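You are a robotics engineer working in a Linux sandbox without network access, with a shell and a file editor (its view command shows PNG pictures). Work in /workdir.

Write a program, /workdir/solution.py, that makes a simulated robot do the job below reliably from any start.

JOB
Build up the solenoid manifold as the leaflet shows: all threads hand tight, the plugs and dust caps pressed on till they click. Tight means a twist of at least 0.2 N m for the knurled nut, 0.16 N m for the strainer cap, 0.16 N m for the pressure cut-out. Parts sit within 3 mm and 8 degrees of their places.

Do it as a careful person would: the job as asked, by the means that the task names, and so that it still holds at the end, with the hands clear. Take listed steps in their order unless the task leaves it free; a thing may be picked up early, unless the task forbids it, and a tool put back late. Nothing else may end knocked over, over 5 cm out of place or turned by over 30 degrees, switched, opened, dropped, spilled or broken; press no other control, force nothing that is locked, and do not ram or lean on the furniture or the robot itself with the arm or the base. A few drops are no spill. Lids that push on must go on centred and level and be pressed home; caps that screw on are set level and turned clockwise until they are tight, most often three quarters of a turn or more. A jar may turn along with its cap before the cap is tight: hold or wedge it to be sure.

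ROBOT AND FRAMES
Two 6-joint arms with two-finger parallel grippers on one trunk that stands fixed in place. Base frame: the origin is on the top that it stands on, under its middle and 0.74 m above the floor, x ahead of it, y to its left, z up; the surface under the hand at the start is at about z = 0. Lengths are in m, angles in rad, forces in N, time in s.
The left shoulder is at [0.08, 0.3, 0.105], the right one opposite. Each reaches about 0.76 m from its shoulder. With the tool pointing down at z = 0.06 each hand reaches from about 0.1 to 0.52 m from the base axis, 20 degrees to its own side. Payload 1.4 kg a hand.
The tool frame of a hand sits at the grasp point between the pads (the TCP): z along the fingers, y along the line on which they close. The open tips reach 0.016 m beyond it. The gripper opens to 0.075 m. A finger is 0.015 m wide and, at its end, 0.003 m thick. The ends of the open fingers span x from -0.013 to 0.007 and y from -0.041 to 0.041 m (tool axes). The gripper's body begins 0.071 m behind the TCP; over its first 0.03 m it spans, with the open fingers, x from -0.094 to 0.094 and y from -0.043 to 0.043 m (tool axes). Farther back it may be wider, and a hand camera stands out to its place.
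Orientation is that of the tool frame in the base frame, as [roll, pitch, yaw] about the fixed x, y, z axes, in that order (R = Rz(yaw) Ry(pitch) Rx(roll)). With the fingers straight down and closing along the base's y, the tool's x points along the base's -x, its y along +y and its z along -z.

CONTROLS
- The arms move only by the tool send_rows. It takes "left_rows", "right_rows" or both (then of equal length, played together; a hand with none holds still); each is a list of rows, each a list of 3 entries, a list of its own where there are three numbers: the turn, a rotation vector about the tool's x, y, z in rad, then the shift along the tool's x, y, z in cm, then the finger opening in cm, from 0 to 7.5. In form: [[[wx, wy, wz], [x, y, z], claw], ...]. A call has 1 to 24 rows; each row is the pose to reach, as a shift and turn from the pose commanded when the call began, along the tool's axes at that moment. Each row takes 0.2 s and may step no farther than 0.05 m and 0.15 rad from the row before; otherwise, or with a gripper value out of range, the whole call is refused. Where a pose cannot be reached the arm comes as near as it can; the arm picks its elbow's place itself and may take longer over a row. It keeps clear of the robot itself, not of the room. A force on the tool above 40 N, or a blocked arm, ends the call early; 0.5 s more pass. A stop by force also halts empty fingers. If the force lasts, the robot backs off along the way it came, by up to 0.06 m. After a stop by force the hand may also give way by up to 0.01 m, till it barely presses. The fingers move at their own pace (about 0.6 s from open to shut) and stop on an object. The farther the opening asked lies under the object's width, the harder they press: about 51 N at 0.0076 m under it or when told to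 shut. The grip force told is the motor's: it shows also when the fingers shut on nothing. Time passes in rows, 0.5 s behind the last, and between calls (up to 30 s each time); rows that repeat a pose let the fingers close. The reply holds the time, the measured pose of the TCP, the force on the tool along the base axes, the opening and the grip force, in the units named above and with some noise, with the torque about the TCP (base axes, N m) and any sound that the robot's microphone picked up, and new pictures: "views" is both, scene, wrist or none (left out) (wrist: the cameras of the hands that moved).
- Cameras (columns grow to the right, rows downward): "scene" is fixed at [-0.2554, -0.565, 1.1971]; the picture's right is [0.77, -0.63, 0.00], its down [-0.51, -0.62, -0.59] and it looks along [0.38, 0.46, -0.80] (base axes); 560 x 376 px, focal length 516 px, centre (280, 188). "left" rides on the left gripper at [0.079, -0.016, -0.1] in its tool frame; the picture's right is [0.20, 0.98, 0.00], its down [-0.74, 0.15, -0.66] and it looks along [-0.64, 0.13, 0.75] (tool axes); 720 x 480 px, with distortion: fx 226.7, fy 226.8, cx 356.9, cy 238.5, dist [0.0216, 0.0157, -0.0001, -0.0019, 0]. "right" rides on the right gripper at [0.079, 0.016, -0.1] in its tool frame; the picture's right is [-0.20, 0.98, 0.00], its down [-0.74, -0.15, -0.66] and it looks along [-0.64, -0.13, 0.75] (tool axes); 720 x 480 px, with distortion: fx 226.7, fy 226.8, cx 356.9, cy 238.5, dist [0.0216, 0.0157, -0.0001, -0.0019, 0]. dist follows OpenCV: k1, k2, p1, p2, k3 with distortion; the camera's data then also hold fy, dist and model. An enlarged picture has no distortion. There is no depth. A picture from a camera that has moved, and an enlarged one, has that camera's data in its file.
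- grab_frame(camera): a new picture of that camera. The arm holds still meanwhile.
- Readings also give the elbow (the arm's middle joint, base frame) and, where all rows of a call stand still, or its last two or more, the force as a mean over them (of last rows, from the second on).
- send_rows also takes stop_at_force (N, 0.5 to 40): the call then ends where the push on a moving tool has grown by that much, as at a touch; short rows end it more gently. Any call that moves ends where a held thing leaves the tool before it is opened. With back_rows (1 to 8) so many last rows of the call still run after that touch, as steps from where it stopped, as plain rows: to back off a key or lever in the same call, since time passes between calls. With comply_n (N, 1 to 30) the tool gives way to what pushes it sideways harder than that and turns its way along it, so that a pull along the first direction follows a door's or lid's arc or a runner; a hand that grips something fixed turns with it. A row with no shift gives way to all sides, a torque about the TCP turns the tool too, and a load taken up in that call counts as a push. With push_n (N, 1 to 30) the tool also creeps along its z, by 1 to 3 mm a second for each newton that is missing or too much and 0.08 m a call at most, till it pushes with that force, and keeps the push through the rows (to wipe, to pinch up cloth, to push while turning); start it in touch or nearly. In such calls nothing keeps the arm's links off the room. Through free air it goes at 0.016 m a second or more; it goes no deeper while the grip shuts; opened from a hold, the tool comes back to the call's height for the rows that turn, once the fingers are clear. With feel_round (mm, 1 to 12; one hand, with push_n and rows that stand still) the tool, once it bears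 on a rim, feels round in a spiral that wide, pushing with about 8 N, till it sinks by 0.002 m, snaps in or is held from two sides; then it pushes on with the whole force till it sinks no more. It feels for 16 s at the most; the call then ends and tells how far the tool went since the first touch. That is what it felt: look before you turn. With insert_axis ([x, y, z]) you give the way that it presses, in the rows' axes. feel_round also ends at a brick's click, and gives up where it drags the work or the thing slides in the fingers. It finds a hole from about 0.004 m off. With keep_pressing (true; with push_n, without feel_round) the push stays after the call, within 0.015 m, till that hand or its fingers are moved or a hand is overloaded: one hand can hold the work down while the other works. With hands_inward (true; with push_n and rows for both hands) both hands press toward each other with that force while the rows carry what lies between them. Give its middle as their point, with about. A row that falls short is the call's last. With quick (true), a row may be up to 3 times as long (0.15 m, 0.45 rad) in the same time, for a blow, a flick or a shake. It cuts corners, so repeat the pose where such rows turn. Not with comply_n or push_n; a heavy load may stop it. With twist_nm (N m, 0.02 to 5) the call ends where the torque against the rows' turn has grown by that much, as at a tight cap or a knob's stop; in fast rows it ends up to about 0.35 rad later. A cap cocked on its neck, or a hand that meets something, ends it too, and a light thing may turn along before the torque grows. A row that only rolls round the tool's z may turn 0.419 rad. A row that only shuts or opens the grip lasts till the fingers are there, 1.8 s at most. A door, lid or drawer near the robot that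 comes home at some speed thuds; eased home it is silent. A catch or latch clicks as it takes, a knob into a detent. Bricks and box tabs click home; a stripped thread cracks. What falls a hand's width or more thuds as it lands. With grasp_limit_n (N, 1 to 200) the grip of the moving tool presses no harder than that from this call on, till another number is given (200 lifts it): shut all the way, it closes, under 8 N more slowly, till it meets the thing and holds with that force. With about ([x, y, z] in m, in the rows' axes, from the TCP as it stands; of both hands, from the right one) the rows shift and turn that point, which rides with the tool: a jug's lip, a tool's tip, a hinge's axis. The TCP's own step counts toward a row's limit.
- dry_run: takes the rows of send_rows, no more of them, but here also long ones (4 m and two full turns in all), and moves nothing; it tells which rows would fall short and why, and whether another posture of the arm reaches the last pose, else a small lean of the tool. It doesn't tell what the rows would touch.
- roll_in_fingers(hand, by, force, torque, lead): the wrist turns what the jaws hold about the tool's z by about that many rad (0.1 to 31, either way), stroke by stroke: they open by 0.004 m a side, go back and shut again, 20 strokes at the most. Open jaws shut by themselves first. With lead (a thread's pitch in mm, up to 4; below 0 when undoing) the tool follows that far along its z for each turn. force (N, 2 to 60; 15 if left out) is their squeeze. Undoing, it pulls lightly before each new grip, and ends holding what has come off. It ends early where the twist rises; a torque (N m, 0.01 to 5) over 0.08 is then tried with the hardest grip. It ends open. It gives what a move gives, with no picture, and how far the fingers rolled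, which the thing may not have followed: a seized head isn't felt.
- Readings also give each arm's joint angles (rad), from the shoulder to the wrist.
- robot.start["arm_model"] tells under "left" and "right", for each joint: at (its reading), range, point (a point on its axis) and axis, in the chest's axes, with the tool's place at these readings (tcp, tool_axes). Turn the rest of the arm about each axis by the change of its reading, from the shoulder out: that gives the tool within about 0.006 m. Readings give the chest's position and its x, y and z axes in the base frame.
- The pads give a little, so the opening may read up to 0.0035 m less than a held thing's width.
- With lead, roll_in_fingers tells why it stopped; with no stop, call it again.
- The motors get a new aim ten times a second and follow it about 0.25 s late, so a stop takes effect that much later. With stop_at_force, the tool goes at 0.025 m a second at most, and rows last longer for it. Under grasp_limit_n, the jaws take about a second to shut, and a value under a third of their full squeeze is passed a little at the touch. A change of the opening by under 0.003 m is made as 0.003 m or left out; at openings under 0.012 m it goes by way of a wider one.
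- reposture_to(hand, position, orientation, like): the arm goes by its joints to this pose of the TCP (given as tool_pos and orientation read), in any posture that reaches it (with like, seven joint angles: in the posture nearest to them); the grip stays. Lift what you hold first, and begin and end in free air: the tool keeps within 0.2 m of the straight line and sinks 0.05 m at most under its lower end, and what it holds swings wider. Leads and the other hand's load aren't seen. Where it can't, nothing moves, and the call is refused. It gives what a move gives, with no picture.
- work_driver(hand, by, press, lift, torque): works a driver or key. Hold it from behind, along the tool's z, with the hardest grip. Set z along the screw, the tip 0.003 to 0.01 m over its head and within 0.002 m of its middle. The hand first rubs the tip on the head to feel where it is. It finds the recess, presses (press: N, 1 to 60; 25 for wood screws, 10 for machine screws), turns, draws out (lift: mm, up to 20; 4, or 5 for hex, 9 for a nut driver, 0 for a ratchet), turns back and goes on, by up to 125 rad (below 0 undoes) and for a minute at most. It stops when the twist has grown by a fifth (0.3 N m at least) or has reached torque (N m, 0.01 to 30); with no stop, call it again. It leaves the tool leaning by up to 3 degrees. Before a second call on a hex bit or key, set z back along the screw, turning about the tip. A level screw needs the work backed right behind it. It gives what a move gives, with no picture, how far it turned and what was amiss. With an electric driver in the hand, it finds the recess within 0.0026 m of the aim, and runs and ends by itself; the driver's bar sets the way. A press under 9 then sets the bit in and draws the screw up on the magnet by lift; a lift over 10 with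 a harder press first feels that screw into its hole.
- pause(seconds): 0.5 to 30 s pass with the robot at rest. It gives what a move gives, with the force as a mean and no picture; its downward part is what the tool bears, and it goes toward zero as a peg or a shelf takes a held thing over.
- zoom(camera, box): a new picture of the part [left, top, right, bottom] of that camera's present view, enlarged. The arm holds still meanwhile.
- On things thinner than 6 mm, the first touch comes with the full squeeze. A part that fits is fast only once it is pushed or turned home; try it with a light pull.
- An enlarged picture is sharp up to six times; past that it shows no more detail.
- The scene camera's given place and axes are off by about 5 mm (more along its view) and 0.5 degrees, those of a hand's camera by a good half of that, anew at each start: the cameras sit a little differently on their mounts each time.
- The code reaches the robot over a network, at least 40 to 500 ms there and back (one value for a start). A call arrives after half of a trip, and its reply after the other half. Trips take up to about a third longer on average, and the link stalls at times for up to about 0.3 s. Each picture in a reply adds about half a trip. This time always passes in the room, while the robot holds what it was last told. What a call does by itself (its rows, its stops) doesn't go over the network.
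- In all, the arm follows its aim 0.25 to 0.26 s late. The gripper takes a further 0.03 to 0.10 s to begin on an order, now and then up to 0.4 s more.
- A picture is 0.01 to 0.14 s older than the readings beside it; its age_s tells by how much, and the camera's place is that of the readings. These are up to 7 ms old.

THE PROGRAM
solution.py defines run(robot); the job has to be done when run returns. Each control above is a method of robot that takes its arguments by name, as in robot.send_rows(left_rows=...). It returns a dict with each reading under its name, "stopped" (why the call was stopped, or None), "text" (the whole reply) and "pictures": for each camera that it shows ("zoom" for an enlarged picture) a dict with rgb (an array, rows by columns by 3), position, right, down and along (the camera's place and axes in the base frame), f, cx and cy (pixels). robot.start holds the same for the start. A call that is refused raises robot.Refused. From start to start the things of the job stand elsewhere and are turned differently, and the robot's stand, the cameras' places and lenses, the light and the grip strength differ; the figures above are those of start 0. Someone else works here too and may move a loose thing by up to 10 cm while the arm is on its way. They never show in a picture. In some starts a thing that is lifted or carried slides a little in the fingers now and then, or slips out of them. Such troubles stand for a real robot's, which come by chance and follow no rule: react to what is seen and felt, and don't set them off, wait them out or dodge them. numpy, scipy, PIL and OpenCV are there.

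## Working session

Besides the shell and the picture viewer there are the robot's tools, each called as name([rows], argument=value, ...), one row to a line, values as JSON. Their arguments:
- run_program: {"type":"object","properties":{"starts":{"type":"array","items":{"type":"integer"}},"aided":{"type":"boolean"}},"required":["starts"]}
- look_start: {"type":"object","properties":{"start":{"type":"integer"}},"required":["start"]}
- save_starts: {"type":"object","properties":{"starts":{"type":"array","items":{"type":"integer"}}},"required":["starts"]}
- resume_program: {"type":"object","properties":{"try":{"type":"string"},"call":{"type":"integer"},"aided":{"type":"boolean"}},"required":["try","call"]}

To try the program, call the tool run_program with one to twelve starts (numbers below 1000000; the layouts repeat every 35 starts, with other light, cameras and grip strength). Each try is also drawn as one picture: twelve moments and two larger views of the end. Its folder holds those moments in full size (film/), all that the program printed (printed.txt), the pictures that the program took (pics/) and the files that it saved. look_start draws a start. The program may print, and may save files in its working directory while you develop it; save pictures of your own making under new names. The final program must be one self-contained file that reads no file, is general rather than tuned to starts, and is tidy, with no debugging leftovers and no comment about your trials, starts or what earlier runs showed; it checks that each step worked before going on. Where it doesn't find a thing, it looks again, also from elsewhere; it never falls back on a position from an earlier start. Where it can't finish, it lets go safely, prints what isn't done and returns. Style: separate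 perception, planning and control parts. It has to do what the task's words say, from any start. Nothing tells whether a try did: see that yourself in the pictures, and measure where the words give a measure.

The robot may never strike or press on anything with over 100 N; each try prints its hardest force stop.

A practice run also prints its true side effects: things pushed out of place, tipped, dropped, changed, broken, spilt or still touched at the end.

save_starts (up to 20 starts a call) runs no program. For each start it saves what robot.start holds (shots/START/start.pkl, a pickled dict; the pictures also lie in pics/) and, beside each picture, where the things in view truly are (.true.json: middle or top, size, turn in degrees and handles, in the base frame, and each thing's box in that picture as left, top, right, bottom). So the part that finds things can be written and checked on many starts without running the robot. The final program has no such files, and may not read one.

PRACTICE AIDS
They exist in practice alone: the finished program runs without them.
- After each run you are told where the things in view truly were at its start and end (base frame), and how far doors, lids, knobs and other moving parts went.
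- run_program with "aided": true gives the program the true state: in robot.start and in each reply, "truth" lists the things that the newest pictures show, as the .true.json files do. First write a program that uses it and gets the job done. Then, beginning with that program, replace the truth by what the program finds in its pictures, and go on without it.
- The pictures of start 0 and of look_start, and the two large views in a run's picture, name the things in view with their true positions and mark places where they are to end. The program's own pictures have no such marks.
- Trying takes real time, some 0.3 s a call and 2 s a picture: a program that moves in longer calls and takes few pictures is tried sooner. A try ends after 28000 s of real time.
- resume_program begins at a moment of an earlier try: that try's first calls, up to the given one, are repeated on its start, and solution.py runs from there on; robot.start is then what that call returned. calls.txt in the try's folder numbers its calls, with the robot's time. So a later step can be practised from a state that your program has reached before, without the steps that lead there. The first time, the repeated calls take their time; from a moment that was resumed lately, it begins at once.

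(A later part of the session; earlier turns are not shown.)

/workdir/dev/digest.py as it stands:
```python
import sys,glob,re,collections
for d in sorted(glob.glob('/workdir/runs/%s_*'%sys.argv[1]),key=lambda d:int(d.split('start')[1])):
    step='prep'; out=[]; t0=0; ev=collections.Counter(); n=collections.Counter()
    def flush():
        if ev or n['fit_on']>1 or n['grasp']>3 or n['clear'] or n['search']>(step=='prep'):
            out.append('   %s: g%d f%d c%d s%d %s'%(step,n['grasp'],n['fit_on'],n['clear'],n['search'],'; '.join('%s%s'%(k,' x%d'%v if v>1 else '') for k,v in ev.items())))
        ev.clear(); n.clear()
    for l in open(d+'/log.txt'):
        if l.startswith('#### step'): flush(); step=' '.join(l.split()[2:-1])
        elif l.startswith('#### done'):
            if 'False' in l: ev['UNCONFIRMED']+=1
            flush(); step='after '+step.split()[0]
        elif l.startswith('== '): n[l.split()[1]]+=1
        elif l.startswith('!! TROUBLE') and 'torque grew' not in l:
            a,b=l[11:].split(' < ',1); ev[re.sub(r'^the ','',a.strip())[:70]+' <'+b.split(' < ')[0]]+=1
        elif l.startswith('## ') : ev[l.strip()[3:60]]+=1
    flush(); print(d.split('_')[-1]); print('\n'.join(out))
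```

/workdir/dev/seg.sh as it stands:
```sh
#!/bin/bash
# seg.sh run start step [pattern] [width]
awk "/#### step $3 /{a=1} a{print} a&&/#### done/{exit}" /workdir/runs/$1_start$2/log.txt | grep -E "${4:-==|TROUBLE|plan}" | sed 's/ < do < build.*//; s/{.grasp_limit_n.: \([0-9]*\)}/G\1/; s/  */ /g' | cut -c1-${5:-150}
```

run_program(starts=[140,176,177,179,180,181,182,183,184,188,192,193], aided=true)

```text
start 140: the program ran to its end; ended at 2739 s after 1147 calls; force stops 1, the hardest at 40 N; side effects: none; picture: runs/040_start140/film.png
truly, at the start (base frame, m): seal ring middle [0.221, 0.168, 0.004], turned 94.0 degrees; valve coil middle [0.174, 0.244, 0.02], turned -83.0 degrees; seal ring middle [0.328, 0.429, 0.004], turned 26.0 degrees; valve coil middle [0.252, 0.263, 0.02], turned 174.0 degrees; seal ring middle [0.377, 0.496, 0.004], turned 117.0 degrees; valve coil middle [0.451, 0.272, 0.02], turned -176.0 degrees; mesh strainer middle [0.502, 0.408, 0.024], turned 157.0 degrees; knurled nut middle [0.087, 0.135, 0.008], turned 127.0 degrees; coil plug middle [0.244, 0.093, 0.013], turned -1.0 degrees; knurled nut middle [0.145, 0.039, 0.008], turned -115.0 degrees; coil plug middle [0.357, 0.045, 0.021], turned 24.0 degrees; knurled nut middle [0.457, 0.031, 0.008], turned 108.0 degrees; coil plug middle [0.181, -0.092, 0.013], turned 8.0 degrees; strainer cap middle [0.275, 0.642, 0.014], turned -152.0 degrees; pressure cut-out middle [0.227, -0.3, 0.013], turned -18.0 degrees; dust cap middle [0.458, 0.095, 0.008], turned -158.0 degrees
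truly, at the end (base frame, m): valve coil middle [0.321, 0.241, 0.076], turned -97.0 degrees; seal ring middle [0.33, 0.167, 0.052], turned -22.0 degrees; valve coil middle [0.314, 0.169, 0.076], turned -96.0 degrees; seal ring middle [0.322, 0.096, 0.052], turned 82.0 degrees; valve coil middle [0.305, 0.097, 0.076], turned -97.0 degrees; knurled nut middle [0.322, 0.096, 0.104], turned -164.0 degrees; coil plug middle [0.293, 0.244, 0.086], turned -97.0 degrees; knurled nut middle [0.33, 0.167, 0.104], turned -28.0 degrees; coil plug middle [0.277, 0.101, 0.086], turned -96.0 degrees; knurled nut middle [0.338, 0.239, 0.104], turned 75.0 degrees; coil plug middle [0.285, 0.172, 0.086], turned -96.0 degrees; strainer cap middle [0.346, 0.314, 0.092], turned -167.0 degrees; pressure cut-out middle [0.313, 0.02, 0.088], turned 77.0 degrees; dust cap middle [0.408, 0.308, 0.065], turned 136.0 degrees; dust cap middle [0.375, 0.013, 0.064], turned 151.0 degrees; plug holder middle [0.269, -0.148, 0.011], turned -96.0 degrees
end 2739s cpu 324

start 176: the program ran to its end; ended at 2668 s after 1293 calls; force stops 0; side effects: none; picture: runs/040_start176/film.png
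truly, at the start (base frame, m): seal ring middle [0.477, 0.228, 0.004], turned -22.0 degrees; valve coil middle [0.575, 0.507, 0.02], turned -57.0 degrees; seal ring middle [0.236, 0.226, 0.004], turned 49.0 degrees; valve coil middle [0.142, 0.558, 0.02], turned 123.0 degrees; seal ring middle [0.376, 0.484, 0.004], turned -51.0 degrees; valve coil middle [0.275, 0.318, 0.02], turned 66.0 degrees; mesh strainer middle [0.305, 0.449, 0.024], turned 103.0 degrees; knurled nut middle [0.178, -0.14, 0.008], turned -155.0 degrees; coil plug middle [0.316, -0.234, 0.013], turned -144.0 degrees; knurled nut middle [0.503, -0.203, 0.008], turned 48.0 degrees; coil plug middle [0.142, -0.005, 0.013], turned -18.0 degrees; knurled nut middle [0.376, -0.401, 0.008], turned -133.0 degrees; coil plug middle [0.314, -0.302, 0.013], turned -42.0 degrees; strainer cap middle [0.423, 0.404, 0.014], turned -5.0 degrees; pressure cut-out middle [0.235, 0.019, 0.013], turned -163.0 degrees; dust cap middle [0.4, -0.187, 0.008], turned 125.0 degrees
truly, at the end (base frame, m): seal ring middle [0.337, 0.097, 0.052], turned -62.0 degrees; valve coil middle [0.332, 0.17, 0.076], turned -99.0 degrees; valve coil middle [0.321, 0.099, 0.076], turned -100.0 degrees; seal ring middle [0.326, 0.026, 0.052], turned -111.0 degrees; valve coil middle [0.309, 0.028, 0.076], turned -100.0 degrees; mesh strainer middle [0.361, 0.243, 0.076], turned 155.0 degrees; knurled nut middle [0.348, 0.168, 0.104], turned -87.0 degrees; coil plug middle [0.292, 0.104, 0.086], turned -99.0 degrees; knurled nut middle [0.337, 0.097, 0.104], turned -32.0 degrees; coil plug middle [0.304, 0.175, 0.086], turned -99.0 degrees; knurled nut middle [0.326, 0.026, 0.104], turned 13.0 degrees; coil plug middle [0.28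, 0.033, 0.086], turned -100.0 degrees; strainer cap middle [0.361, 0.243, 0.092], turned 16.0 degrees; pressure cut-out middle [0.313, -0.049, 0.088], turned 110.0 degrees; dust cap middle [0.422, 0.233, 0.064], turned 160.0 degrees; dust cap middle [0.375, -0.059, 0.064], turned 63.0 degrees
end 2668s cpu 303

start 177: the program ran to its end; ended at 2376 s after 1231 calls; force stops 0; side effects: none; picture: runs/040_start177/film.png
truly, at the start (base frame, m): seal ring middle [0.233, 0.61, 0.004], turned -48.0 degrees; valve coil middle [0.295, 0.448, 0.02], turned 114.0 degrees; seal ring middle [0.558, 0.517, 0.004], turned 151.0 degrees; valve coil middle [0.15, 0.525, 0.02], turned 3.0 degrees; seal ring middle [0.328, 0.585, 0.004], turned -102.0 degrees; valve coil middle [0.2, 0.368, 0.02], turned -135.0 degrees; mesh strainer middle [0.611, 0.567, 0.024], turned 114.0 degrees; knurled nut middle [0.14, -0.125, 0.008], turned -72.0 degrees; coil plug middle [0.269, 0.009, 0.013], turned -157.0 degrees; coil plug middle [0.245, -0.174, 0.013], turned 155.0 degrees; knurled nut middle [0.407, -0.074, 0.008], turned 119.0 degrees; coil plug middle [0.405, -0.248, 0.013], turned -47.0 degrees; strainer cap middle [0.293, 0.314, 0.014], turned 75.0 degrees; pressure cut-out middle [0.231, 0.248, 0.013], turned -81.0 degrees; dust cap middle [0.59, -0.128, 0.008], turned -147.0 degrees; dust cap middle [0.157, -0.024, 0.008], turned -82.0 degrees
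truly, at the end (base frame, m): valve coil middle [0.353, 0.295, 0.076], turned -95.0 degrees; valve coil middle [0.348, 0.223, 0.076], turned -95.0 degrees; seal ring middle [0.364, 0.222, 0.052], turned -153.0 degrees; valve coil middle [0.342, 0.151, 0.076], turned -95.0 degrees; knurled nut middle [0.358, 0.15, 0.104], turned -56.0 degrees; knurled nut middle [0.369, 0.294, 0.104], turned -96.0 degrees; coil plug middle [0.319, 0.225, 0.086], turned -94.0 degrees; knurled nut middle [0.364, 0.222, 0.104], turned -103.0 degrees; coil plug middle [0.313, 0.154, 0.086], turned -94.0 degrees; strainer cap middle [0.375, 0.37, 0.092], turned 40.0 degrees; pressure cut-out middle [0.353, 0.074, 0.088], turned -148.0 degrees; dust cap middle [0.437, 0.365, 0.064], turned -21.0 degrees; dust cap middle [0.414, 0.07, 0.064], turned 24.0 degrees
end 2376s cpu 271

start 179: the program ran to its end; ended at 2585 s after 1220 calls; force stops 0; side effects: none; picture: runs/040_start179/film.png
truly, at the start (base frame, m): seal ring middle [0.491, 0.527, 0.004], turned 35.0 degrees; valve coil middle [0.263, 0.741, 0.02], turned -72.0 degrees; seal ring middle [0.207, 0.478, 0.004], turned -25.0 degrees; valve coil middle [0.431, 0.687, 0.02], turned 119.0 degrees; seal ring middle [0.42, 0.591, 0.004], turned 10.0 degrees; valve coil middle [0.072, 0.478, 0.02], turned -85.0 degrees; mesh strainer middle [0.26, 0.37, 0.024], turned 167.0 degrees; knurled nut middle [0.447, 0.018, 0.008], turned 71.0 degrees; coil plug middle [0.177, 0.312, 0.013], turned -143.0 degrees; knurled nut middle [0.243, 0.279, 0.008], turned 163.0 degrees; coil plug middle [0.479, -0.024, 0.013], turned 126.0 degrees; knurled nut middle [0.567, -0.104, 0.008], turned -160.0 degrees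; coil plug middle [0.166, -0.052, 0.013], turned 106.0 degrees; strainer cap middle [0.196, 0.388, 0.014], turned 44.0 degrees; pressure cut-out middle [0.375, -0.083, 0.013], turned -10.0 degrees; dust cap middle [0.265, 0.203, 0.008], turned -118.0 degrees
truly, at the end (base frame, m): valve coil middle [0.342, 0.318, 0.076], turned -98.0 degrees; seal ring middle [0.359, 0.316, 0.052], turned -82.0 degrees; valve coil middle [0.332, 0.246, 0.076], turned -98.0 degrees; seal ring middle [0.339, 0.173, 0.052], turned -159.0 degrees; valve coil middle [0.323, 0.175, 0.076], turned -98.0 degrees; mesh strainer middle [0.369, 0.391, 0.076], turned 56.0 degrees; knurled nut middle [0.349, 0.244, 0.104], turned -89.0 degrees; coil plug middle [0.313, 0.322, 0.086], turned -99.0 degrees; knurled nut middle [0.358, 0.316, 0.104], turned 140.0 degrees; coil plug middle [0.304, 0.25, 0.087], turned -97.0 degrees; knurled nut middle [0.339, 0.173, 0.104], turned -19.0 degrees; coil plug middle [0.298, 0.179, 0.094], turned -98.0 degrees; strainer cap middle [0.369, 0.391, 0.092], turned 119.0 degrees; pressure cut-out middle [0.328, 0.098, 0.088], turned 142.0 degrees; dust cap middle [0.43, 0.382, 0.064], turned 54.0 degrees; dust cap middle [0.39, 0.089, 0.064], turned -154.0 degrees
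Not known to be home: part 17, the coil plug.
end 2584s cpu 231

start 180: the program ran to its end; ended at 2245 s after 1187 calls; force stops 0; side effects: none; picture: runs/040_start180/film.png
truly, at the start (base frame, m): seal ring middle [0.501, 0.482, 0.004], turned 78.0 degrees; valve coil middle [0.263, 0.527, 0.02], turned 118.0 degrees; seal ring middle [0.336, 0.503, 0.004], turned 175.0 degrees; valve coil middle [0.398, 0.629, 0.02], turned 5.0 degrees; seal ring middle [0.318, 0.597, 0.004], turned 1.0 degrees; valve coil middle [0.321, 0.688, 0.02], turned -8.0 degrees; mesh strainer middle [0.104, 0.594, 0.024], turned -123.0 degrees; knurled nut middle [0.37, -0.024, 0.008], turned -16.0 degrees; coil plug middle [0.201, 0.201, 0.013], turned -109.0 degrees; knurled nut middle [0.083, -0.064, 0.008], turned 171.0 degrees; coil plug middle [0.413, -0.136, 0.013], turned 31.0 degrees; knurled nut middle [0.251, -0.214, 0.008], turned -148.0 degrees; coil plug middle [0.339, -0.149, 0.013], turned 9.0 degrees; strainer cap middle [0.412, 0.516, 0.014], turned -177.0 degrees; pressure cut-out middle [0.278, 0.232, 0.013], turned -112.0 degrees; dust cap middle [0.104, 0.129, 0.008], turned -176.0 degrees
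truly, at the end (base frame, m): seal ring middle [0.341, 0.263, 0.052], turned 28.0 degrees; valve coil middle [0.334, 0.337, 0.076], turned -97.0 degrees; seal ring middle [0.35, 0.335, 0.052], turned 136.0 degrees; valve coil middle [0.325, 0.266, 0.076], turned -97.0 degrees; seal ring middle [0.332, 0.192, 0.052], turned -67.0 degrees; valve coil middle [0.316, 0.194, 0.076], turned -97.0 degrees; mesh strainer middle [0.36, 0.41, 0.076], turned 160.0 degrees; knurled nut middle [0.35, 0.335, 0.104], turned 129.0 degrees; coil plug middle [0.306, 0.341, 0.086], turned -98.0 degrees; knurled nut middle [0.341, 0.263, 0.104], turned -97.0 degrees; coil plug middle [0.287, 0.198, 0.086], turned -96.0 degrees; knurled nut middle [0.332, 0.192, 0.104], turned 31.0 degrees; coil plug middle [0.296, 0.269, 0.086], turned -96.0 degrees; strainer cap middle [0.36, 0.41, 0.092], turned -132.0 degrees; pressure cut-out middle [0.322, 0.117, 0.088], turned 143.0 degrees; dust cap middle [0.421, 0.402, 0.064], turned 129.0 degrees
end 2245s cpu 278

start 181: the program ran to its end; ended at 2138 s after 1105 calls; force stops 0; side effects: none; picture: runs/040_start181/film.png
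truly, at the start (base frame, m): seal ring middle [0.285, 0.167, 0.004], turned 24.0 degrees; valve coil middle [0.311, 0.08, 0.02], turned 132.0 degrees; seal ring middle [0.062, 0.144, 0.004], turned -170.0 degrees; valve coil middle [0.173, -0.181, 0.02], turned 0.0 degrees; seal ring middle [0.204, 0.211, 0.004], turned -93.0 degrees; valve coil middle [0.184, -0.014, 0.02], turned 112.0 degrees; mesh strainer middle [0.232, -0.136, 0.024], turned -41.0 degrees; knurled nut middle [0.426, -0.458, 0.008], turned 26.0 degrees; coil plug middle [0.395, -0.695, 0.013], turned 70.0 degrees; knurled nut middle [0.272, -0.418, 0.008], turned 45.0 degrees; coil plug middle [0.268, -0.556, 0.013], turned 101.0 degrees; knurled nut middle [0.168, -0.4, 0.008], turned 99.0 degrees; coil plug middle [0.519, -0.449, 0.013], turned -81.0 degrees; strainer cap middle [0.168, 0.119, 0.014], turned 51.0 degrees; pressure cut-out middle [0.261, -0.29, 0.013], turned 151.0 degrees; dust cap middle [0.561, -0.516, 0.008], turned -62.0 degrees
truly, at the end (base frame, m): valve coil middle [0.326, -0.176, 0.076], turned -80.0 degrees; valve coil middle [0.338, -0.247, 0.076], turned -80.0 degrees; valve coil middle [0.351, -0.317, 0.076], turned -81.0 degrees; knurled nut middle [0.354, -0.244, 0.104], turned 110.0 degrees; coil plug middle [0.322, -0.322, 0.086], turned -80.0 degrees; knurled nut middle [0.342, -0.173, 0.104], turned 165.0 degrees; coil plug middle [0.31, -0.252, 0.086], turned -80.0 degrees; knurled nut middle [0.367, -0.314, 0.104], turned 139.0 degrees; coil plug middle [0.297, -0.181, 0.086], turned -80.0 degrees; strainer cap middle [0.328, -0.098, 0.092], turned 151.0 degrees; pressure cut-out middle [0.38, -0.389, 0.088], turned -87.0 degrees; dust cap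 middle [0.389, -0.087, 0.064], turned 8.0 degrees; dust cap middle [0.441, -0.378, 0.064], turned -77.0 degrees; plug holder middle [0.386, -0.563, 0.011], turned -80.0 degrees; oil bottle middle [0.579, 0.406, 0.065], turned -88.0 degrees
end 2138s cpu 233

start 182: the program ran to its end; ended at 2927 s after 1435 calls; force stops 0; side effects: none; picture: runs/040_start182/film.png
truly, at the start (base frame, m): seal ring middle [0.104, 0.0, 0.004], turned -85.0 degrees; valve coil middle [0.063, -0.133, 0.02], turned -33.0 degrees; valve coil middle [0.224, 0.316, 0.02], turned -169.0 degrees; seal ring middle [0.161, -0.012, 0.004], turned -9.0 degrees; valve coil middle [0.234, 0.215, 0.02], turned 106.0 degrees; mesh strainer middle [0.229, 0.11, 0.024], turned 137.0 degrees; knurled nut middle [0.291, -0.522, 0.008], turned 103.0 degrees; coil plug middle [0.231, -0.338, 0.013], turned -107.0 degrees; knurled nut middle [0.511, -0.527, 0.008], turned 128.0 degrees; coil plug middle [0.285, -0.445, 0.013], turned -20.0 degrees; knurled nut middle [0.146, -0.286, 0.008], turned -26.0 degrees; coil plug middle [0.454, -0.26, 0.013], turned -128.0 degrees; strainer cap middle [0.11, 0.197, 0.014], turned -178.0 degrees; pressure cut-out middle [0.429, -0.43, 0.013], turned 11.0 degrees; dust cap middle [0.236, -0.228, 0.008], turned 7.0 degrees; dust cap middle [0.228, -0.548, 0.008], turned -12.0 degrees
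truly, at the end (base frame, m): valve coil middle [0.305, -0.067, 0.076], turned -82.0 degrees; valve coil middle [0.314, -0.139, 0.076], turned -82.0 degrees; valve coil middle [0.324, -0.21, 0.076], turned -83.0 degrees; knurled nut middle [0.33, -0.137, 0.104], turned -112.0 degrees; coil plug middle [0.276, -0.071, 0.086], turned -82.0 degrees; knurled nut middle [0.34, -0.208, 0.104], turned 114.0 degrees; coil plug middle [0.295, -0.214, 0.086], turned -82.0 degrees; knurled nut middle [0.321, -0.065, 0.104], turned 42.0 degrees; coil plug middle [0.286, -0.142, 0.086], turned -83.0 degrees; strainer cap middle [0.311, 0.01, 0.092], turned 99.0 degrees; pressure cut-out middle [0.35, -0.283, 0.088], turned -52.0 degrees; dust cap middle [0.372, 0.018, 0.064], turned -102.0 degrees; dust cap middle [0.411, -0.275, 0.064], turned 53.0 degrees; plug holder middle [0.348, -0.457, 0.011], turned -82.0 degrees; oil bottle middle [0.584, 0.502, 0.065], turned -90.0 degrees; spray can middle [0.585, 0.402, 0.1], turned -76.0 degrees
end 2927s cpu 354

start 183: the program ran to its end; ended at 2719 s after 1240 calls; force stops 0; side effects: none; picture: runs/040_start183/film.png
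truly, at the start (base frame, m): seal ring middle [0.313, 0.324, 0.004], turned 5.0 degrees; valve coil middle [0.236, 0.032, 0.02], turned 149.0 degrees; seal ring middle [0.126, 0.159, 0.004], turned -172.0 degrees; valve coil middle [0.399, 0.198, 0.02], turned -169.0 degrees; seal ring middle [0.205, 0.103, 0.004], turned 122.0 degrees; valve coil middle [0.307, 0.184, 0.02], turned 72.0 degrees; knurled nut middle [0.239, -0.07, 0.008], turned -127.0 degrees; coil plug middle [0.402, -0.261, 0.021], turned 62.0 degrees; knurled nut middle [0.221, -0.446, 0.008], turned 28.0 degrees; coil plug middle [0.454, -0.505, 0.013], turned 135.0 degrees; knurled nut middle [0.591, -0.374, 0.008], turned 80.0 degrees; coil plug middle [0.278, -0.296, 0.013], turned 51.0 degrees; strainer cap middle [0.435, 0.286, 0.014], turned -136.0 degrees; pressure cut-out middle [0.237, -0.218, 0.013], turned 106.0 degrees; dust cap middle [0.448, -0.279, 0.008], turned -12.0 degrees; dust cap middle [0.266, -0.35, 0.008], turned 179.0 degrees
truly, at the end (base frame, m): seal ring middle [0.343, -0.13, 0.052], turned -43.0 degrees; valve coil middle [0.32, 0.013, 0.076], turned -87.0 degrees; valve coil middle [0.323, -0.058, 0.076], turned -87.0 degrees; valve coil middle [0.327, -0.13, 0.076], turned -87.0 degrees; knurled nut middle [0.336, 0.014, 0.104], turned -87.0 degrees; coil plug middle [0.291, 0.012, 0.086], turned -87.0 degrees; knurled nut middle [0.343, -0.13, 0.104], turned 164.0 degrees; coil plug middle [0.298, -0.131, 0.086], turned -87.0 degrees; knurled nut middle [0.34, -0.058, 0.104], turned -147.0 degrees; coil plug middle [0.294, -0.06, 0.086], turned -88.0 degrees; strainer cap middle [0.333, 0.09, 0.092], turned -126.0 degrees; pressure cut-out middle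 [0.347, -0.206, 0.088], turned 120.0 degrees; dust cap middle [0.394, 0.093, 0.064], turned -11.0 degrees; dust cap middle [0.409, -0.203, 0.064], turned -133.0 degrees; plug holder middle [0.359, -0.375, 0.011], turned -89.0 degrees
end 2718s cpu 344

start 184: the program ran to its end; ended at 2362 s after 1234 calls; force stops 0; side effects: none; picture: runs/040_start184/film.png
truly, at the start (base frame, m): seal ring middle [0.24, -0.157, 0.004], turned 64.0 degrees; valve coil middle [0.089, 0.049, 0.02], turned 34.0 degrees; seal ring middle [0.248, 0.354, 0.004], turned 99.0 degrees; valve coil middle [0.295, 0.251, 0.02], turned 180.0 degrees; seal ring middle [0.329, 0.174, 0.004], turned 176.0 degrees; valve coil middle [0.181, 0.383, 0.02], turned 16.0 degrees; mesh strainer middle [0.473, -0.045, 0.024], turned 168.0 degrees; knurled nut middle [0.631, -0.333, 0.008], turned -147.0 degrees; coil plug middle [0.521, -0.278, 0.013], turned 96.0 degrees; knurled nut middle [0.333, -0.415, 0.008], turned -174.0 degrees; coil plug middle [0.368, -0.238, 0.021], turned -78.0 degrees; knurled nut middle [0.379, -0.515, 0.008], turned -160.0 degrees; coil plug middle [0.25, -0.04, 0.013], turned 86.0 degrees; strainer cap middle [0.066, 0.131, 0.014], turned 83.0 degrees; pressure cut-out middle [0.263, -0.311, 0.013], turned 68.0 degrees; dust cap middle [0.221, -0.019, 0.008], turned 27.0 degrees
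truly, at the end (base frame, m): valve coil middle [0.312, 0.005, 0.076], turned -75.0 degrees; valve coil middle [0.33, -0.064, 0.076], turned -75.0 degrees; seal ring middle [0.328, 0.009, 0.052], turned 29.0 degrees; valve coil middle [0.348, -0.134, 0.076], turned -75.0 degrees; mesh strainer middle [0.308, 0.083, 0.076], turned -162.0 degrees; knurled nut middle [0.346, -0.061, 0.104], turned -58.0 degrees; coil plug middle [0.32, -0.142, 0.086], turned -75.0 degrees; knurled nut middle [0.328, 0.009, 0.104], turned -25.0 degrees; coil plug middle [0.302, -0.072, 0.086], turned -75.0 degrees; knurled nut middle [0.364, -0.13, 0.104], turned -40.0 degrees; coil plug middle [0.284, -0.003, 0.086], turned -75.0 degrees; strainer cap middle [0.308, 0.083, 0.092], turned 151.0 degrees; pressure cut-out middle [0.384, -0.204, 0.088], turned -76.0 degrees; dust cap middle [0.368, 0.098, 0.065], turned 43.0 degrees; dust cap middle [0.444, -0.188, 0.064], turned -123.0 degrees; plug holder middle [0.403, -0.376, 0.011], turned -75.0 degrees
end 2362s cpu 256

start 188: the program ran to its end; ended at 2697 s after 1204 calls; force stops 0; side effects: none; picture: runs/040_start188/film.png
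truly, at the start (base frame, m): seal ring middle [0.23, 0.124, 0.004], turned -86.0 degrees; valve coil middle [0.508, 0.222, 0.02], turned 151.0 degrees; seal ring middle [0.328, 0.371, 0.004], turned -149.0 degrees; valve coil middle [0.507, 0.617, 0.02], turned 132.0 degrees; seal ring middle [0.253, 0.574, 0.004], turned 44.0 degrees; valve coil middle [0.475, 0.504, 0.02], turned 42.0 degrees; mesh strainer middle [0.528, 0.69, 0.024], turned -124.0 degrees; knurled nut middle [0.041, -0.092, 0.008], turned -47.0 degrees; coil plug middle [0.399, 0.331, 0.016], turned 168.0 degrees; knurled nut middle [0.126, 0.003, 0.008], turned -49.0 degrees; coil plug middle [0.3, 0.184, 0.014], turned 143.0 degrees; knurled nut middle [0.281, -0.047, 0.008], turned -33.0 degrees; coil plug middle [0.132, -0.112, 0.013], turned -121.0 degrees; strainer cap middle [0.348, 0.463, 0.014], turned -61.0 degrees; pressure cut-out middle [0.316, 0.022, 0.013], turned -40.0 degrees; dust cap middle [0.352, -0.055, 0.008], turned -15.0 degrees
truly, at the end (base frame, m): valve coil middle [0.42, 0.312, 0.076], turned -122.0 degrees; seal ring middle [0.435, 0.303, 0.052], turned -46.0 degrees; valve coil middle [0.382, 0.251, 0.076], turned -122.0 degrees; valve coil middle [0.344, 0.19, 0.076], turned -122.0 degrees; mesh strainer middle [0.475, 0.368, 0.076], turned 173.0 degrees; knurled nut middle [0.358, 0.182, 0.104], turned 93.0 degrees; coil plug middle [0.396, 0.327, 0.086], turned -122.0 degrees; knurled nut middle [0.396, 0.243, 0.104], turned 22.0 degrees; coil plug middle [0.358, 0.266, 0.086], turned -121.0 degrees; knurled nut middle [0.435, 0.304, 0.104], turned 113.0 degrees; coil plug middle [0.319, 0.206, 0.086], turned -122.0 degrees; strainer cap middle [0.475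, 0.368, 0.092], turned -11.0 degrees; pressure cut-out middle [0.317, 0.117, 0.088], turned 96.0 degrees; dust cap middle [0.527, 0.335, 0.064], turned 177.0 degrees; dust cap middle [0.37, 0.084, 0.064], turned 44.0 degrees; flux tub middle [0.488, -0.559, 0.03], turned 50.0 degrees
end 2697s cpu 292

start 192: the program ran to its end; ended at 2033 s after 1080 calls; force stops 0; side effects: none; picture: runs/040_start192/film.png
truly, at the start (base frame, m): seal ring middle [0.203, -0.013, 0.004], turned 33.0 degrees; valve coil middle [0.131, -0.032, 0.02], turned 92.0 degrees; seal ring middle [0.448, 0.304, 0.004], turned 178.0 degrees; valve coil middle [0.099, 0.122, 0.02], turned -32.0 degrees; seal ring middle [0.294, 0.149, 0.004], turned 3.0 degrees; valve coil middle [0.301, 0.218, 0.02], turned 81.0 degrees; mesh strainer middle [0.146, 0.046, 0.024], turned -35.0 degrees; knurled nut middle [0.204, -0.416, 0.008], turned -116.0 degrees; coil plug middle [0.54, -0.469, 0.013], turned -8.0 degrees; knurled nut middle [0.47, -0.359, 0.008], turned 69.0 degrees; coil plug middle [0.23, -0.173, 0.013], turned -71.0 degrees; knurled nut middle [0.434, -0.457, 0.008], turned -45.0 degrees; coil plug middle [0.297, -0.498, 0.013], turned -168.0 degrees; strainer cap middle [0.218, 0.069, 0.014], turned -82.0 degrees; pressure cut-out middle [0.406, -0.34, 0.013], turned -40.0 degrees; dust cap middle [0.527, -0.317, 0.008], turned 66.0 degrees
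truly, at the end (base frame, m): valve coil middle [0.308, -0.039, 0.076], turned -83.0 degrees; seal ring middle [0.343, -0.18, 0.052], turned 66.0 degrees; valve coil middle [0.318, -0.11, 0.076], turned -83.0 degrees; seal ring middle [0.334, -0.108, 0.052], turned -21.0 degrees; valve coil middle [0.327, -0.182, 0.076], turned -83.0 degrees; knurled nut middle [0.334, -0.108, 0.104], turned -19.0 degrees; coil plug middle [0.298, -0.185, 0.086], turned -83.0 degrees; knurled nut middle [0.325, -0.037, 0.104], turned -144.0 degrees; coil plug middle [0.279, -0.042, 0.086], turned -83.0 degrees; knurled nut middle [0.343, -0.18, 0.104], turned 61.0 degrees; coil plug middle [0.289, -0.114, 0.086], turned -83.0 degrees; strainer cap middle [0.315, 0.038, 0.092], turned -23.0 degrees; pressure cut-out middle [0.353, -0.255, 0.088], turned -53.0 degrees; dust cap middle [0.376, 0.046, 0.064], turned 115.0 degrees; dust cap middle [0.414, -0.247, 0.064], turned -110.0 degrees; plug holder middle [0.35, -0.429, 0.011], turned -83.0 degrees
end 2033s cpu 205

start 193: the program ran to its end; ended at 2593 s after 1273 calls; force stops 0; side effects: none; picture: runs/040_start193/film.png
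truly, at the start (base frame, m): seal ring middle [0.09, -0.139, 0.004], turned 91.0 degrees; valve coil middle [0.201, 0.006, 0.02], turned -149.0 degrees; seal ring middle [0.269, -0.254, 0.004], turned -25.0 degrees; valve coil middle [0.198, -0.235, 0.02], turned -91.0 degrees; seal ring middle [0.213, -0.175, 0.004], turned 179.0 degrees; valve coil middle [0.391, 0.09, 0.02], turned 71.0 degrees; mesh strainer middle [0.498, -0.121, 0.024], turned -68.0 degrees; knurled nut middle [0.464, -0.523, 0.008], turned 15.0 degrees; coil plug middle [0.426, -0.183, 0.021], turned 99.0 degrees; knurled nut middle [0.439, -0.448, 0.008], turned 40.0 degrees; coil plug middle [0.402, -0.704, 0.013], turned -46.0 degrees; knurled nut middle [0.304, -0.655, 0.008], turned 97.0 degrees; coil plug middle [0.209, -0.36, 0.013], turned 137.0 degrees; pressure cut-out middle [0.499, -0.447, 0.013], turned -9.0 degrees; dust cap middle [0.491, -0.348, 0.008], turned 136.0 degrees; dust cap middle [0.079, -0.522, 0.008], turned 128.0 degrees
truly, at the end (base frame, m): valve coil middle [0.338, -0.17, 0.076], turned -85.0 degrees; valve coil middle [0.345, -0.242, 0.076], turned -84.0 degrees; valve coil middle [0.351, -0.314, 0.076], turned -85.0 degrees; knurled nut middle [0.361, -0.24, 0.104], turned 173.0 degrees; coil plug middle [0.309, -0.173, 0.086], turned -85.0 degrees; knurled nut middle [0.354, -0.169, 0.104], turned -176.0 degrees; coil plug middle [0.323, -0.316, 0.086], turned -84.0 degrees; knurled nut middle [0.367, -0.312, 0.104], turned -142.0 degrees; coil plug middle [0.316, -0.245, 0.086], turned -85.0 degrees; strainer cap middle [0.347, -0.093, 0.092], turned -111.0 degrees; pressure cut-out middle [0.374, -0.388, 0.088], turned -77.0 degrees; dust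 cap middle [0.409, -0.087, 0.064], turned 124.0 degrees; dust cap middle [0.436, -0.382, 0.064], turned -147.0 degrees; plug holder middle [0.365, -0.561, 0.011], turned -85.0 degrees
end 2593s cpu 299
```

```bash
cd /workdir; python3 dev/digest.py 040 2>&1 | cut -c1-220 | grep -v "after 17"
```

```text
start140
   1 mesh strainer: g2 f1 c1 s0 
   3 blue dust cap: g2 f1 c1 s0 
   5 pressure cut-out: g6 f2 c0 s1 stopped in row 6 (right hand): the held thing left the tool; the comma <send
   6 seal ring: g2 f0 c0 s1 stopped in row 10 (left hand): the held thing left the tool; the comma <send; seal ring was not gripped well <grasp
   12 knurled nut: g2 f2 c0 s0 
   16 coil plug: g3 f1 c0 s0 stopped in row 3 (left hand): the force on the tool passed its limit a <send
start176
   3 blue dust cap: g4 f1 c0 s0 arm fell short <send x2
   4 strainer cap: g2 f2 c0 s0 
   5 pressure cut-out: g4 f2 c0 s0 
   12 knurled nut: g4 f1 c0 s1 stopped in row 4 (left hand): the held thing left the tool; the comman <send
start177
   6 seal ring: g3 f3 c0 s0 seal ring catches on its seat <lower
   13 knurled nut: g4 f1 c0 s1 stopped in row 6 (left hand): the held thing left the tool; the comman <send
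start179
   5 pressure cut-out: g3 f2 c0 s0 
   17 coil plug: g7 f4 c0 s0 coil plug has moved <grasp; UNCONFIRMED
start180
   4 strainer cap: g2 f2 c0 s1 
   5 pressure cut-out: g4 f1 c0 s1 pressure cut-out has moved <grasp
start181
   3 blue dust cap: g1 f1 c0 s1 blue dust cap is not where it was <inspect
start182
   2 red dust cap: g1 f1 c0 s1 red dust cap is not where it was <inspect
   3 blue dust cap: g2 f1 c1 s0 
   5 pressure cut-out: g4 f2 c0 s0 
   6 seal ring: g2 f2 c0 s0 seal ring catches on its seat <lower
   7 seal ring: g4 f1 c0 s1 stopped in row 10 (right hand): the held thing left the tool; the comm <send; there is no free way <travel
   14 knurled nut: g5 f1 c1 s2 stopped in row 5 (right hand): the held thing left the tool; the comma <send x2
start183
   5 pressure cut-out: g5 f1 c0 s1 pressure cut-out is not where it was <inspect
start184
   7 seal ring: g1 f2 c0 s0 a pose is out of reach <joints_for
start188
   1 mesh strainer: g3 f1 c1 s0 
   5 pressure cut-out: g3 f1 c1 s0 
   12 knurled nut: g2 f2 c0 s0 
   14 knurled nut: g2 f2 c0 s0 
   17 coil plug: g4 f3 c1 s0 coil plug catches on its seat <lower x2
start192
   2 red dust cap: g1 f1 c0 s1 red dust cap is not where it was <inspect
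   14 knurled nut: g2 f2 c0 s0 
start193
   3 blue dust cap: g1 f1 c0 s1 blue dust cap is not where it was <inspect
   4 strainer cap: g3 f2 c0 s0 
   11 red coil: g2 f2 c0 s0 red coil catches on its seat <lower
   13 knurled nut: g5 f1 c0 s1 stopped in row 4 (right hand): the held thing left the tool; the comma <send
```

```bash
cd /workdir && dev/seg.sh 040 179 17 "." 190 | awk '/== carry/{n++} /== fit_on/{a=1} a' | grep -v "zoom\|miss" | head -110
```

```text
== fit_on coil plug [293.2 180.9 112.9] 2270s
[1055 2275s] send l 6 gap 24.6 g 26.1 F [0.1, -0.7, -0.1] T [0.04, 0.02, 0.0] 
[1056 2277s] send l 3 gap 24.6 g 26.1 F [-2.5, 0.5, -1.4] T [0.03, -0.02, 0.01] 
[1057 2278s] send l 3 gap 24.6 g 25.9 F [0.6, 0.4, -0.7] T [0.0, -0.01, -0.01] 
 AT hover [ 0.5 0.5 82.8] tilt [-0.2 0.1] turn 0.00
 fit left manifold q0.60 n564 s0.3 | -0.2 -0.2 0.1 -0.0 0.0 -0.0
 fit left red coil q0.51 n277 s0.5 | -0.3 -0.1 0.1 -0.5 0.5 -0.1
 fit left coil plug q0.32 n460 s0.6 | -0.3 -0.1 1.0 -0.3 -0.3 0.2
 fit left coil plug q0.39 n431 s1.1 | -2.4 0.2 0.4 0.7 6.7 0.4
[1059 2282s] send l 5 gap 24.6 g 25.5 F [1.1, 0.2, 0.5] T [-0.03, 0.02, -0.03] 
[1060 2284s] send l 3 gap 24.6 g 26.6 F [1.2, -1.0, 0.6] T [0.0, 0.07, 0.05] 
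[1061 2285s] send l 3 gap 24.6 g 25.6 F [1.6, -0.3, 0.0] T [-0.03, 0.02, 0.02] 
 AT hover [ 0.2 -0.2 80. ] tilt [-0.1 0.2] turn -0.00
[1062 2287s] send l 6 gap 24.6 g 25.6 F [3.4, -0.8, 5.2] T [0.11, 0.04, 0.01] 
 AT lower [ 0. -1.1 76.2] tilt [ 0. -0.2] turn 0.00
 fit left manifold q0.60 n672 s2.3 | 0.6 -0.7 0.1 -0.0 -0.1 -0.2
 fit left red coil q0.64 n297 s1.1 | -0.4 -0.1 0.1 0.2 0.2 0.2
 fit left coil plug q0.40 n439 s0.4 | -0.3 -0.1 0.4 -0.2 0.3 0.2
 fit left coil plug q0.39 n435 s0.3 | -0.5 -0.1 0.1 -0.1 1.3 0.2
[1064 2290s] send l 3 gap 24.6 g 26.1 F [1.3, 0.2, 4.7] T [0.07, 0.07, -0.02] 
 AT lower [-0.5 -1.9 76.4] tilt [-0.2 -0.6] turn 0.00
[1065 2291s] send l 1 G100 gap 24.4 g 53.2 F [2.5, -0.1, 4.0] T [0.09, 0.05, -0.02] 
[1066 2293s] send l 4 gap 24.4 g 53.1 F [-0.3, 0.0, 10.2] T [0.15, 0.01, -0.06] 
[1067 2295s] send l 4 gap 24.2 g 52.4 F [-0.7, 0.0, 17.7] T [0.24, 0.08, -0.04] 
[1068 2296s] send l 4 gap 24.2 g 52.0 F [0.6, -0.2, 25.2] T [0.19, 0.07, -0.03] 
[1069 2298s] send l 4 gap 24.2 g 51.8 F [1.7, -1.0, 32.9] T [0.1, 0.1, 0.01] 
[1070 2300s] send l 5 gap 24.2 g 52.2 F [1.3, -0.8, 3.8] T [0.07, 0.06, 0.03] 
 AT press False [-0.6 -1.5 76.1] tilt [-0. -0.9] turn 0.00
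[1071 2302s] send l 1 gap 33.1 g 0.0 F [-0.5, -0.3, -0.5] T [0.03, -0.03, 0.0] 
[1072 2303s] send l 4 gap 33.1 g 0.0 F [-0.6, -0.3, -1.5] T [-0.01, -0.03, -0.01] 
[1073 2305s] send l 3 gap 33.1 g 0.0 F [-2.4, 0.1, -1.7] T [-0.03, -0.02, 0.02] 
[1074 2306s] send l 3 gap 33.1 g 0.0 F [-1.6, 0.7, -1.3] T [-0.03, -0.02, -0.02] 
[1075 2308s] send l 1 G30 gap 0.7 g 0.2 F [-0.2, -0.1, -0.1] T [0.03, -0.01, 0.05] 
[1076 2310s] send l 4 gap 0.7 g 0.1 F [0.5, -1.0, 0.3] T [-0.01, 0.0, 0.01] 
[1077 2311s] send l 3 gap 0.7 g 0.0 F [1.5, -1.1, 1.2] T [0.08, 0.05, -0.02] 
[1078 2313s] send l 5 gap 0.7 g 0.1 F [3.1, -1.0, 6.1] T [-0.01, -0.07, 0.04] 
[1079 2315s] send l 4 gap 0.7 g 0.0 F [2.1, 0.0, 14.8] T [-0.02, 0.06, 0.02] 
[1080 2316s] send l 4 gap 0.7 g 0.0 F [-1.2, 1.3, 19.7] T [0.02, -0.08, -0.06] 
[1081 2318s] send l 4 gap 0.7 g 0.1 F [-1.4, -0.4, 25.9] T [0.06, -0.12, -0.02] 
[1082 2320s] send l 4 gap 0.7 g 0.1 F [0.6, 0.1, 33.1] T [0.02, -0.07, -0.04] 
[1083 2324s] send l 17 gap 0.7 g 0.1 F [-4.0, 0.4, 32.5] T [0.1, -0.04, -0.05] 
[1084 2328s] send l 16 gap 0.7 g 0.0 F [-0.5, -0.5, 33.0] T [0.16, 0.07, -0.02] 
[1085 2330s] send l 5 gap 0.7 g 0.0 F [-4.6, 2.0, 0.6] T [0.08, -0.03, -0.03] 
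[1086 2331s] send l 4 gap 0.7 g 0.0 F [-0.9, 0.8, -1.6] T [0.02, -0.05, 0.01] 
[1087 2332s] send l 1 gap 32.9 g 0.1 F [0.4, -0.8, -0.3] T [0.02, 0.02, 0.0] 
== looks_seated coil plug [293. 180.2 87. ] 2332s
 fit left manifold q0.58 n650 s2.0 | 0.1 0.7 -0.0 0.1 -0.0 0.1
 fit left coil plug q0.40 n481 s6.0 | 0.4 -0.0 9.2 0.2 0.4 0.2
 fit left coil plug q0.48 n481 s0.4 | -0.2 0.1 8.2 0.7 4.5 0.1
 presence coil plug 0.21
[1089 2338s] send l 12 G50 gap 74.5 g 0.1 F [0.8, -0.1, 0.7] T [0.01, -0.01, 0.01] 
 arrive [-0. -0. 2. -3. 2. 4.] cpu 0.0
 fit left manifold q0.71 n484 s1.2 | 0.3 -0.8 -0.4 -0.0 0.0 -0.2
 fit left coil plug q0.13 n454 s1.3 | 0.4 0.3 3.5 0.1 0.4 -0.7
 fit left coil plug q0.13 n456 s0.2 | 0.1 -0.0 4.7 -0.9 1.0 -1.1
 presence coil plug 0.31
[1091 2344s] send l 16 G50 gap 74.5 g 0.1 F [3.4, -1.3, 2.4] T [0.01, 0.06, -0.08] 
 arrive [ 1. 0. 9. -3. -7. -10.] cpu 0.0
 fit left manifold q0.59 n611 s0.5 | 0.6 0.8 0.2 0.1 -0.0 0.1
 fit left coil plug q0.25 n459 s8.5 | 0.1 -1.0 9.7 0.6 0.7 0.0
 fit left coil plug q0.37 n443 s1.3 | -0.6 -0.4 8.0 2.9 6.1 0.4
 presence coil plug 0.24
 SEATED coil plug True [ 72. -39.1 69. ] [ 0. 0. -0.] sd 4.0 TRUTH coil plug [0.297, 0.178, 0.095] y-98.0 t29 [0.069, 0.12]
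 plan coil plug cpu 0.0 l(0.300 0.179) t0 o4 c0.9
== grasp coil plug [292.9 180.1 87. ] 2344s
[1093 2348s] send l 6 G50 gap 32.7 g 0.0 F [-0.1, -0.6, 1.1] T [0.07, 0.02, 0.03] 
 arrive [ 4. -13. 3. 0. 7. 9.] cpu 0.0
 fit left coil plug q0.42 n558 s6.1 | 1.3 -0.3 8.3 0.4 0.5 0.0
 presence coil plug 0.21
[1095 2350s] send l 3 gap 32.7 g 0.1 F [-0.7, -0.5, 0.8] T [0.05, 0.01, 0.02] 
[1096 2351s] send l 3 gap 32.7 g 0.0 F [-0.7, -0.8, 0.4] T [-0.01, 0.02, 0.04] 
 fit left coil plug q0.43 n560 s6.3 | 1.4 -0.5 7.8 0.4 0.9 0.1
 presence coil plug 0.19
[1098 2353s] send l 3 gap 32.7 g 0.0 F [-0.3, 0.3, 0.8] T [0.02, 0.0, -0.01] 
[1099 2355s] send l 6 gap 32.7 g 0.1 F [0.2, 0.3, 0.7] T [0.02, 0.04, -0.03] 
[1100 2357s] send l 4 gap 32.7 g 0.1 F [0.9, -0.2, 0.7] T [0.02, 0.02, -0.05] 
[1101 2358s] send l 3 gap 32.7 g 0.2 F [1.9, -0.1, 0.8] T [-0.02, 0.05, 0.02] 
[1102 2360s] send l 3 gap 32.7 g 0.1 F [-0.1, -0.5, -0.5] T [0.02, 0.02, 0.01] 
[1103 2361s] send l 3 gap 32.7 g 0.1 F [-0.6, 0.6, -1.2] T [-0.02, 0.01, 0.01] 
[1104 2362s] send l 1 G30 gap 24.6 g 25.8 F [-1.7, -0.2, 0.2] T [0.0, 0.01, -0.04] 
== fit_on coil plug [292.9 180.1 87. ] 2362s
[1105 2364s] send l 4 gap 24.6 g 25.9 F [-1.0, 1.0, -0.6] T [0.0, -0.02, 0.03] 
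 AT lower [ 0.3 1.2 71. ] tilt [-0.2 -0.2] turn 0.00
[1106 2365s] send l 1 G100 gap 24.2 g 52.0 F [-0.6, 1.2, -0.6] T [-0.01, -0.02, 0.01] 
[1107 2367s] send l 5 gap 24.2 g 52.3 F [0.8, 0.1, 4.7] T [-0.07, 0.01, 0.05] 
[1108 2369s] send l 5 gap 24.2 g 52.5 F [-2.1, 0.3, 13.8] T [-0.08, -0.1, 0.06] 
[1109 2371s] send l 5 gap 24.2 g 52.1 F [-0.2, 0.0, 23.1] T [-0.07, -0.19, 0.11] 
[1110 2372s] send l 5 gap 24.2 g 52.7 F [-1.5, -0.7, 28.2] T [-0.07, -0.29, -0.03] 
[1111 2374s] send l 4 gap 24.2 g 52.2 F [-0.6, 0.3, 33.0] T [-0.05, -0.34, 0.01] 
[1112 2376s] send l 7 gap 24.2 g 52.3 F [-0.1, -1.0, -2.1] T [0.0, -0.03, 0.04] 
 AT press False [-0. -1.1 69.5] tilt [0. 0.6] turn -0.00
[1113 2378s] send l 1 gap 33.1 g 0.0 F [0.4, -0.5, 0.1] T [-0.02, 0.04, -0.01] 
[1114 2379s] send l 4 gap 33.1 g 0.1 F [1.2, -0.8, -1.4] T [-0.01, -0.02, -0.01] 
[1115 2381s] send l 3 gap 33.1 g 0.0 F [-4.4, 2.3, -2.1] T [-0.04, 0.0, -0.03] 
[1116 2383s] send l 1 G30 gap 0.0 g 41.6 F [-0.6, 0.4, -0.1] T [0.0, 0.01, 0.0] 
[1117 2384s] send l 4 gap 0.0 g 41.5 F [-0.1, -0.5, 0.7] T [0.0, -0.01, 0.0] 
[1118 2386s] send l 3 gap 0.0 g 41.3 F [0.6, 0.4, 1.1] T [0.01, 0.01, 0.03] 
[1119 2388s] send l 5 gap 0.0 g 41.3 F [2.5, -1.5, 5.8] T [0.04, -0.08, -0.03] 
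[1120 2389s] send l 5 gap 0.0 g 41.2 F [1.6, -1.2, 14.8] T [0.05, -0.09, -0.05] 
[1121 2391s] send l 5 gap 0.0 g 41.7 F [0.6, -0.9, 22.5] T [0.08, -0.07, -0.05] 
[1122 2393s] send l 5 gap 0.0 g 41.9 F [-0.4, -0.7, 28.5] T [0.05, -0.18, -0.05] 
[1123 2395s] send l 4 gap 0.0 g 42.0 F [-0.6, 0.5, 32.5] T [-0.04, -0.18, -0.02] 
[1124 2399s] send l 17 gap 0.0 g 42.0 F [-3.8, 1.3, 31.4] T [0.06, -0.24, -0.05] 
[1125 2403s] send l 17 gap 0.0 g 41.8 F [-1.1, -1.1, 32.4] T [0.11, -0.07, -0.03] 
[1126 2405s] send l 6 gap 0.0 g 42.0 F [-1.3, 1.0, 2.8] T [-0.02, -0.03, -0.01] 
[1127 2407s] send l 4 gap 0.0 g 41.8 F [-2.0, 1.3, -1.0] T [-0.02, -0.03, 0.01] 
[1128 2408s] send l 1 gap 32.9 g 0.1 F [-0.1, -0.3, -1.1] T [-0.02, -0.02, -0.02] 
== looks_seated coil plug [292.9 180.1 87. ] 2408s
 fit left manifold q0.58 n625 s0.6 | -0.6 -0.4 -0.1 -0.1 0.1 0.0
 fit left coil plug q0.40 n484 s6.8 | 0.4 -0.3 9.9 0.5 0.2 0.1
```

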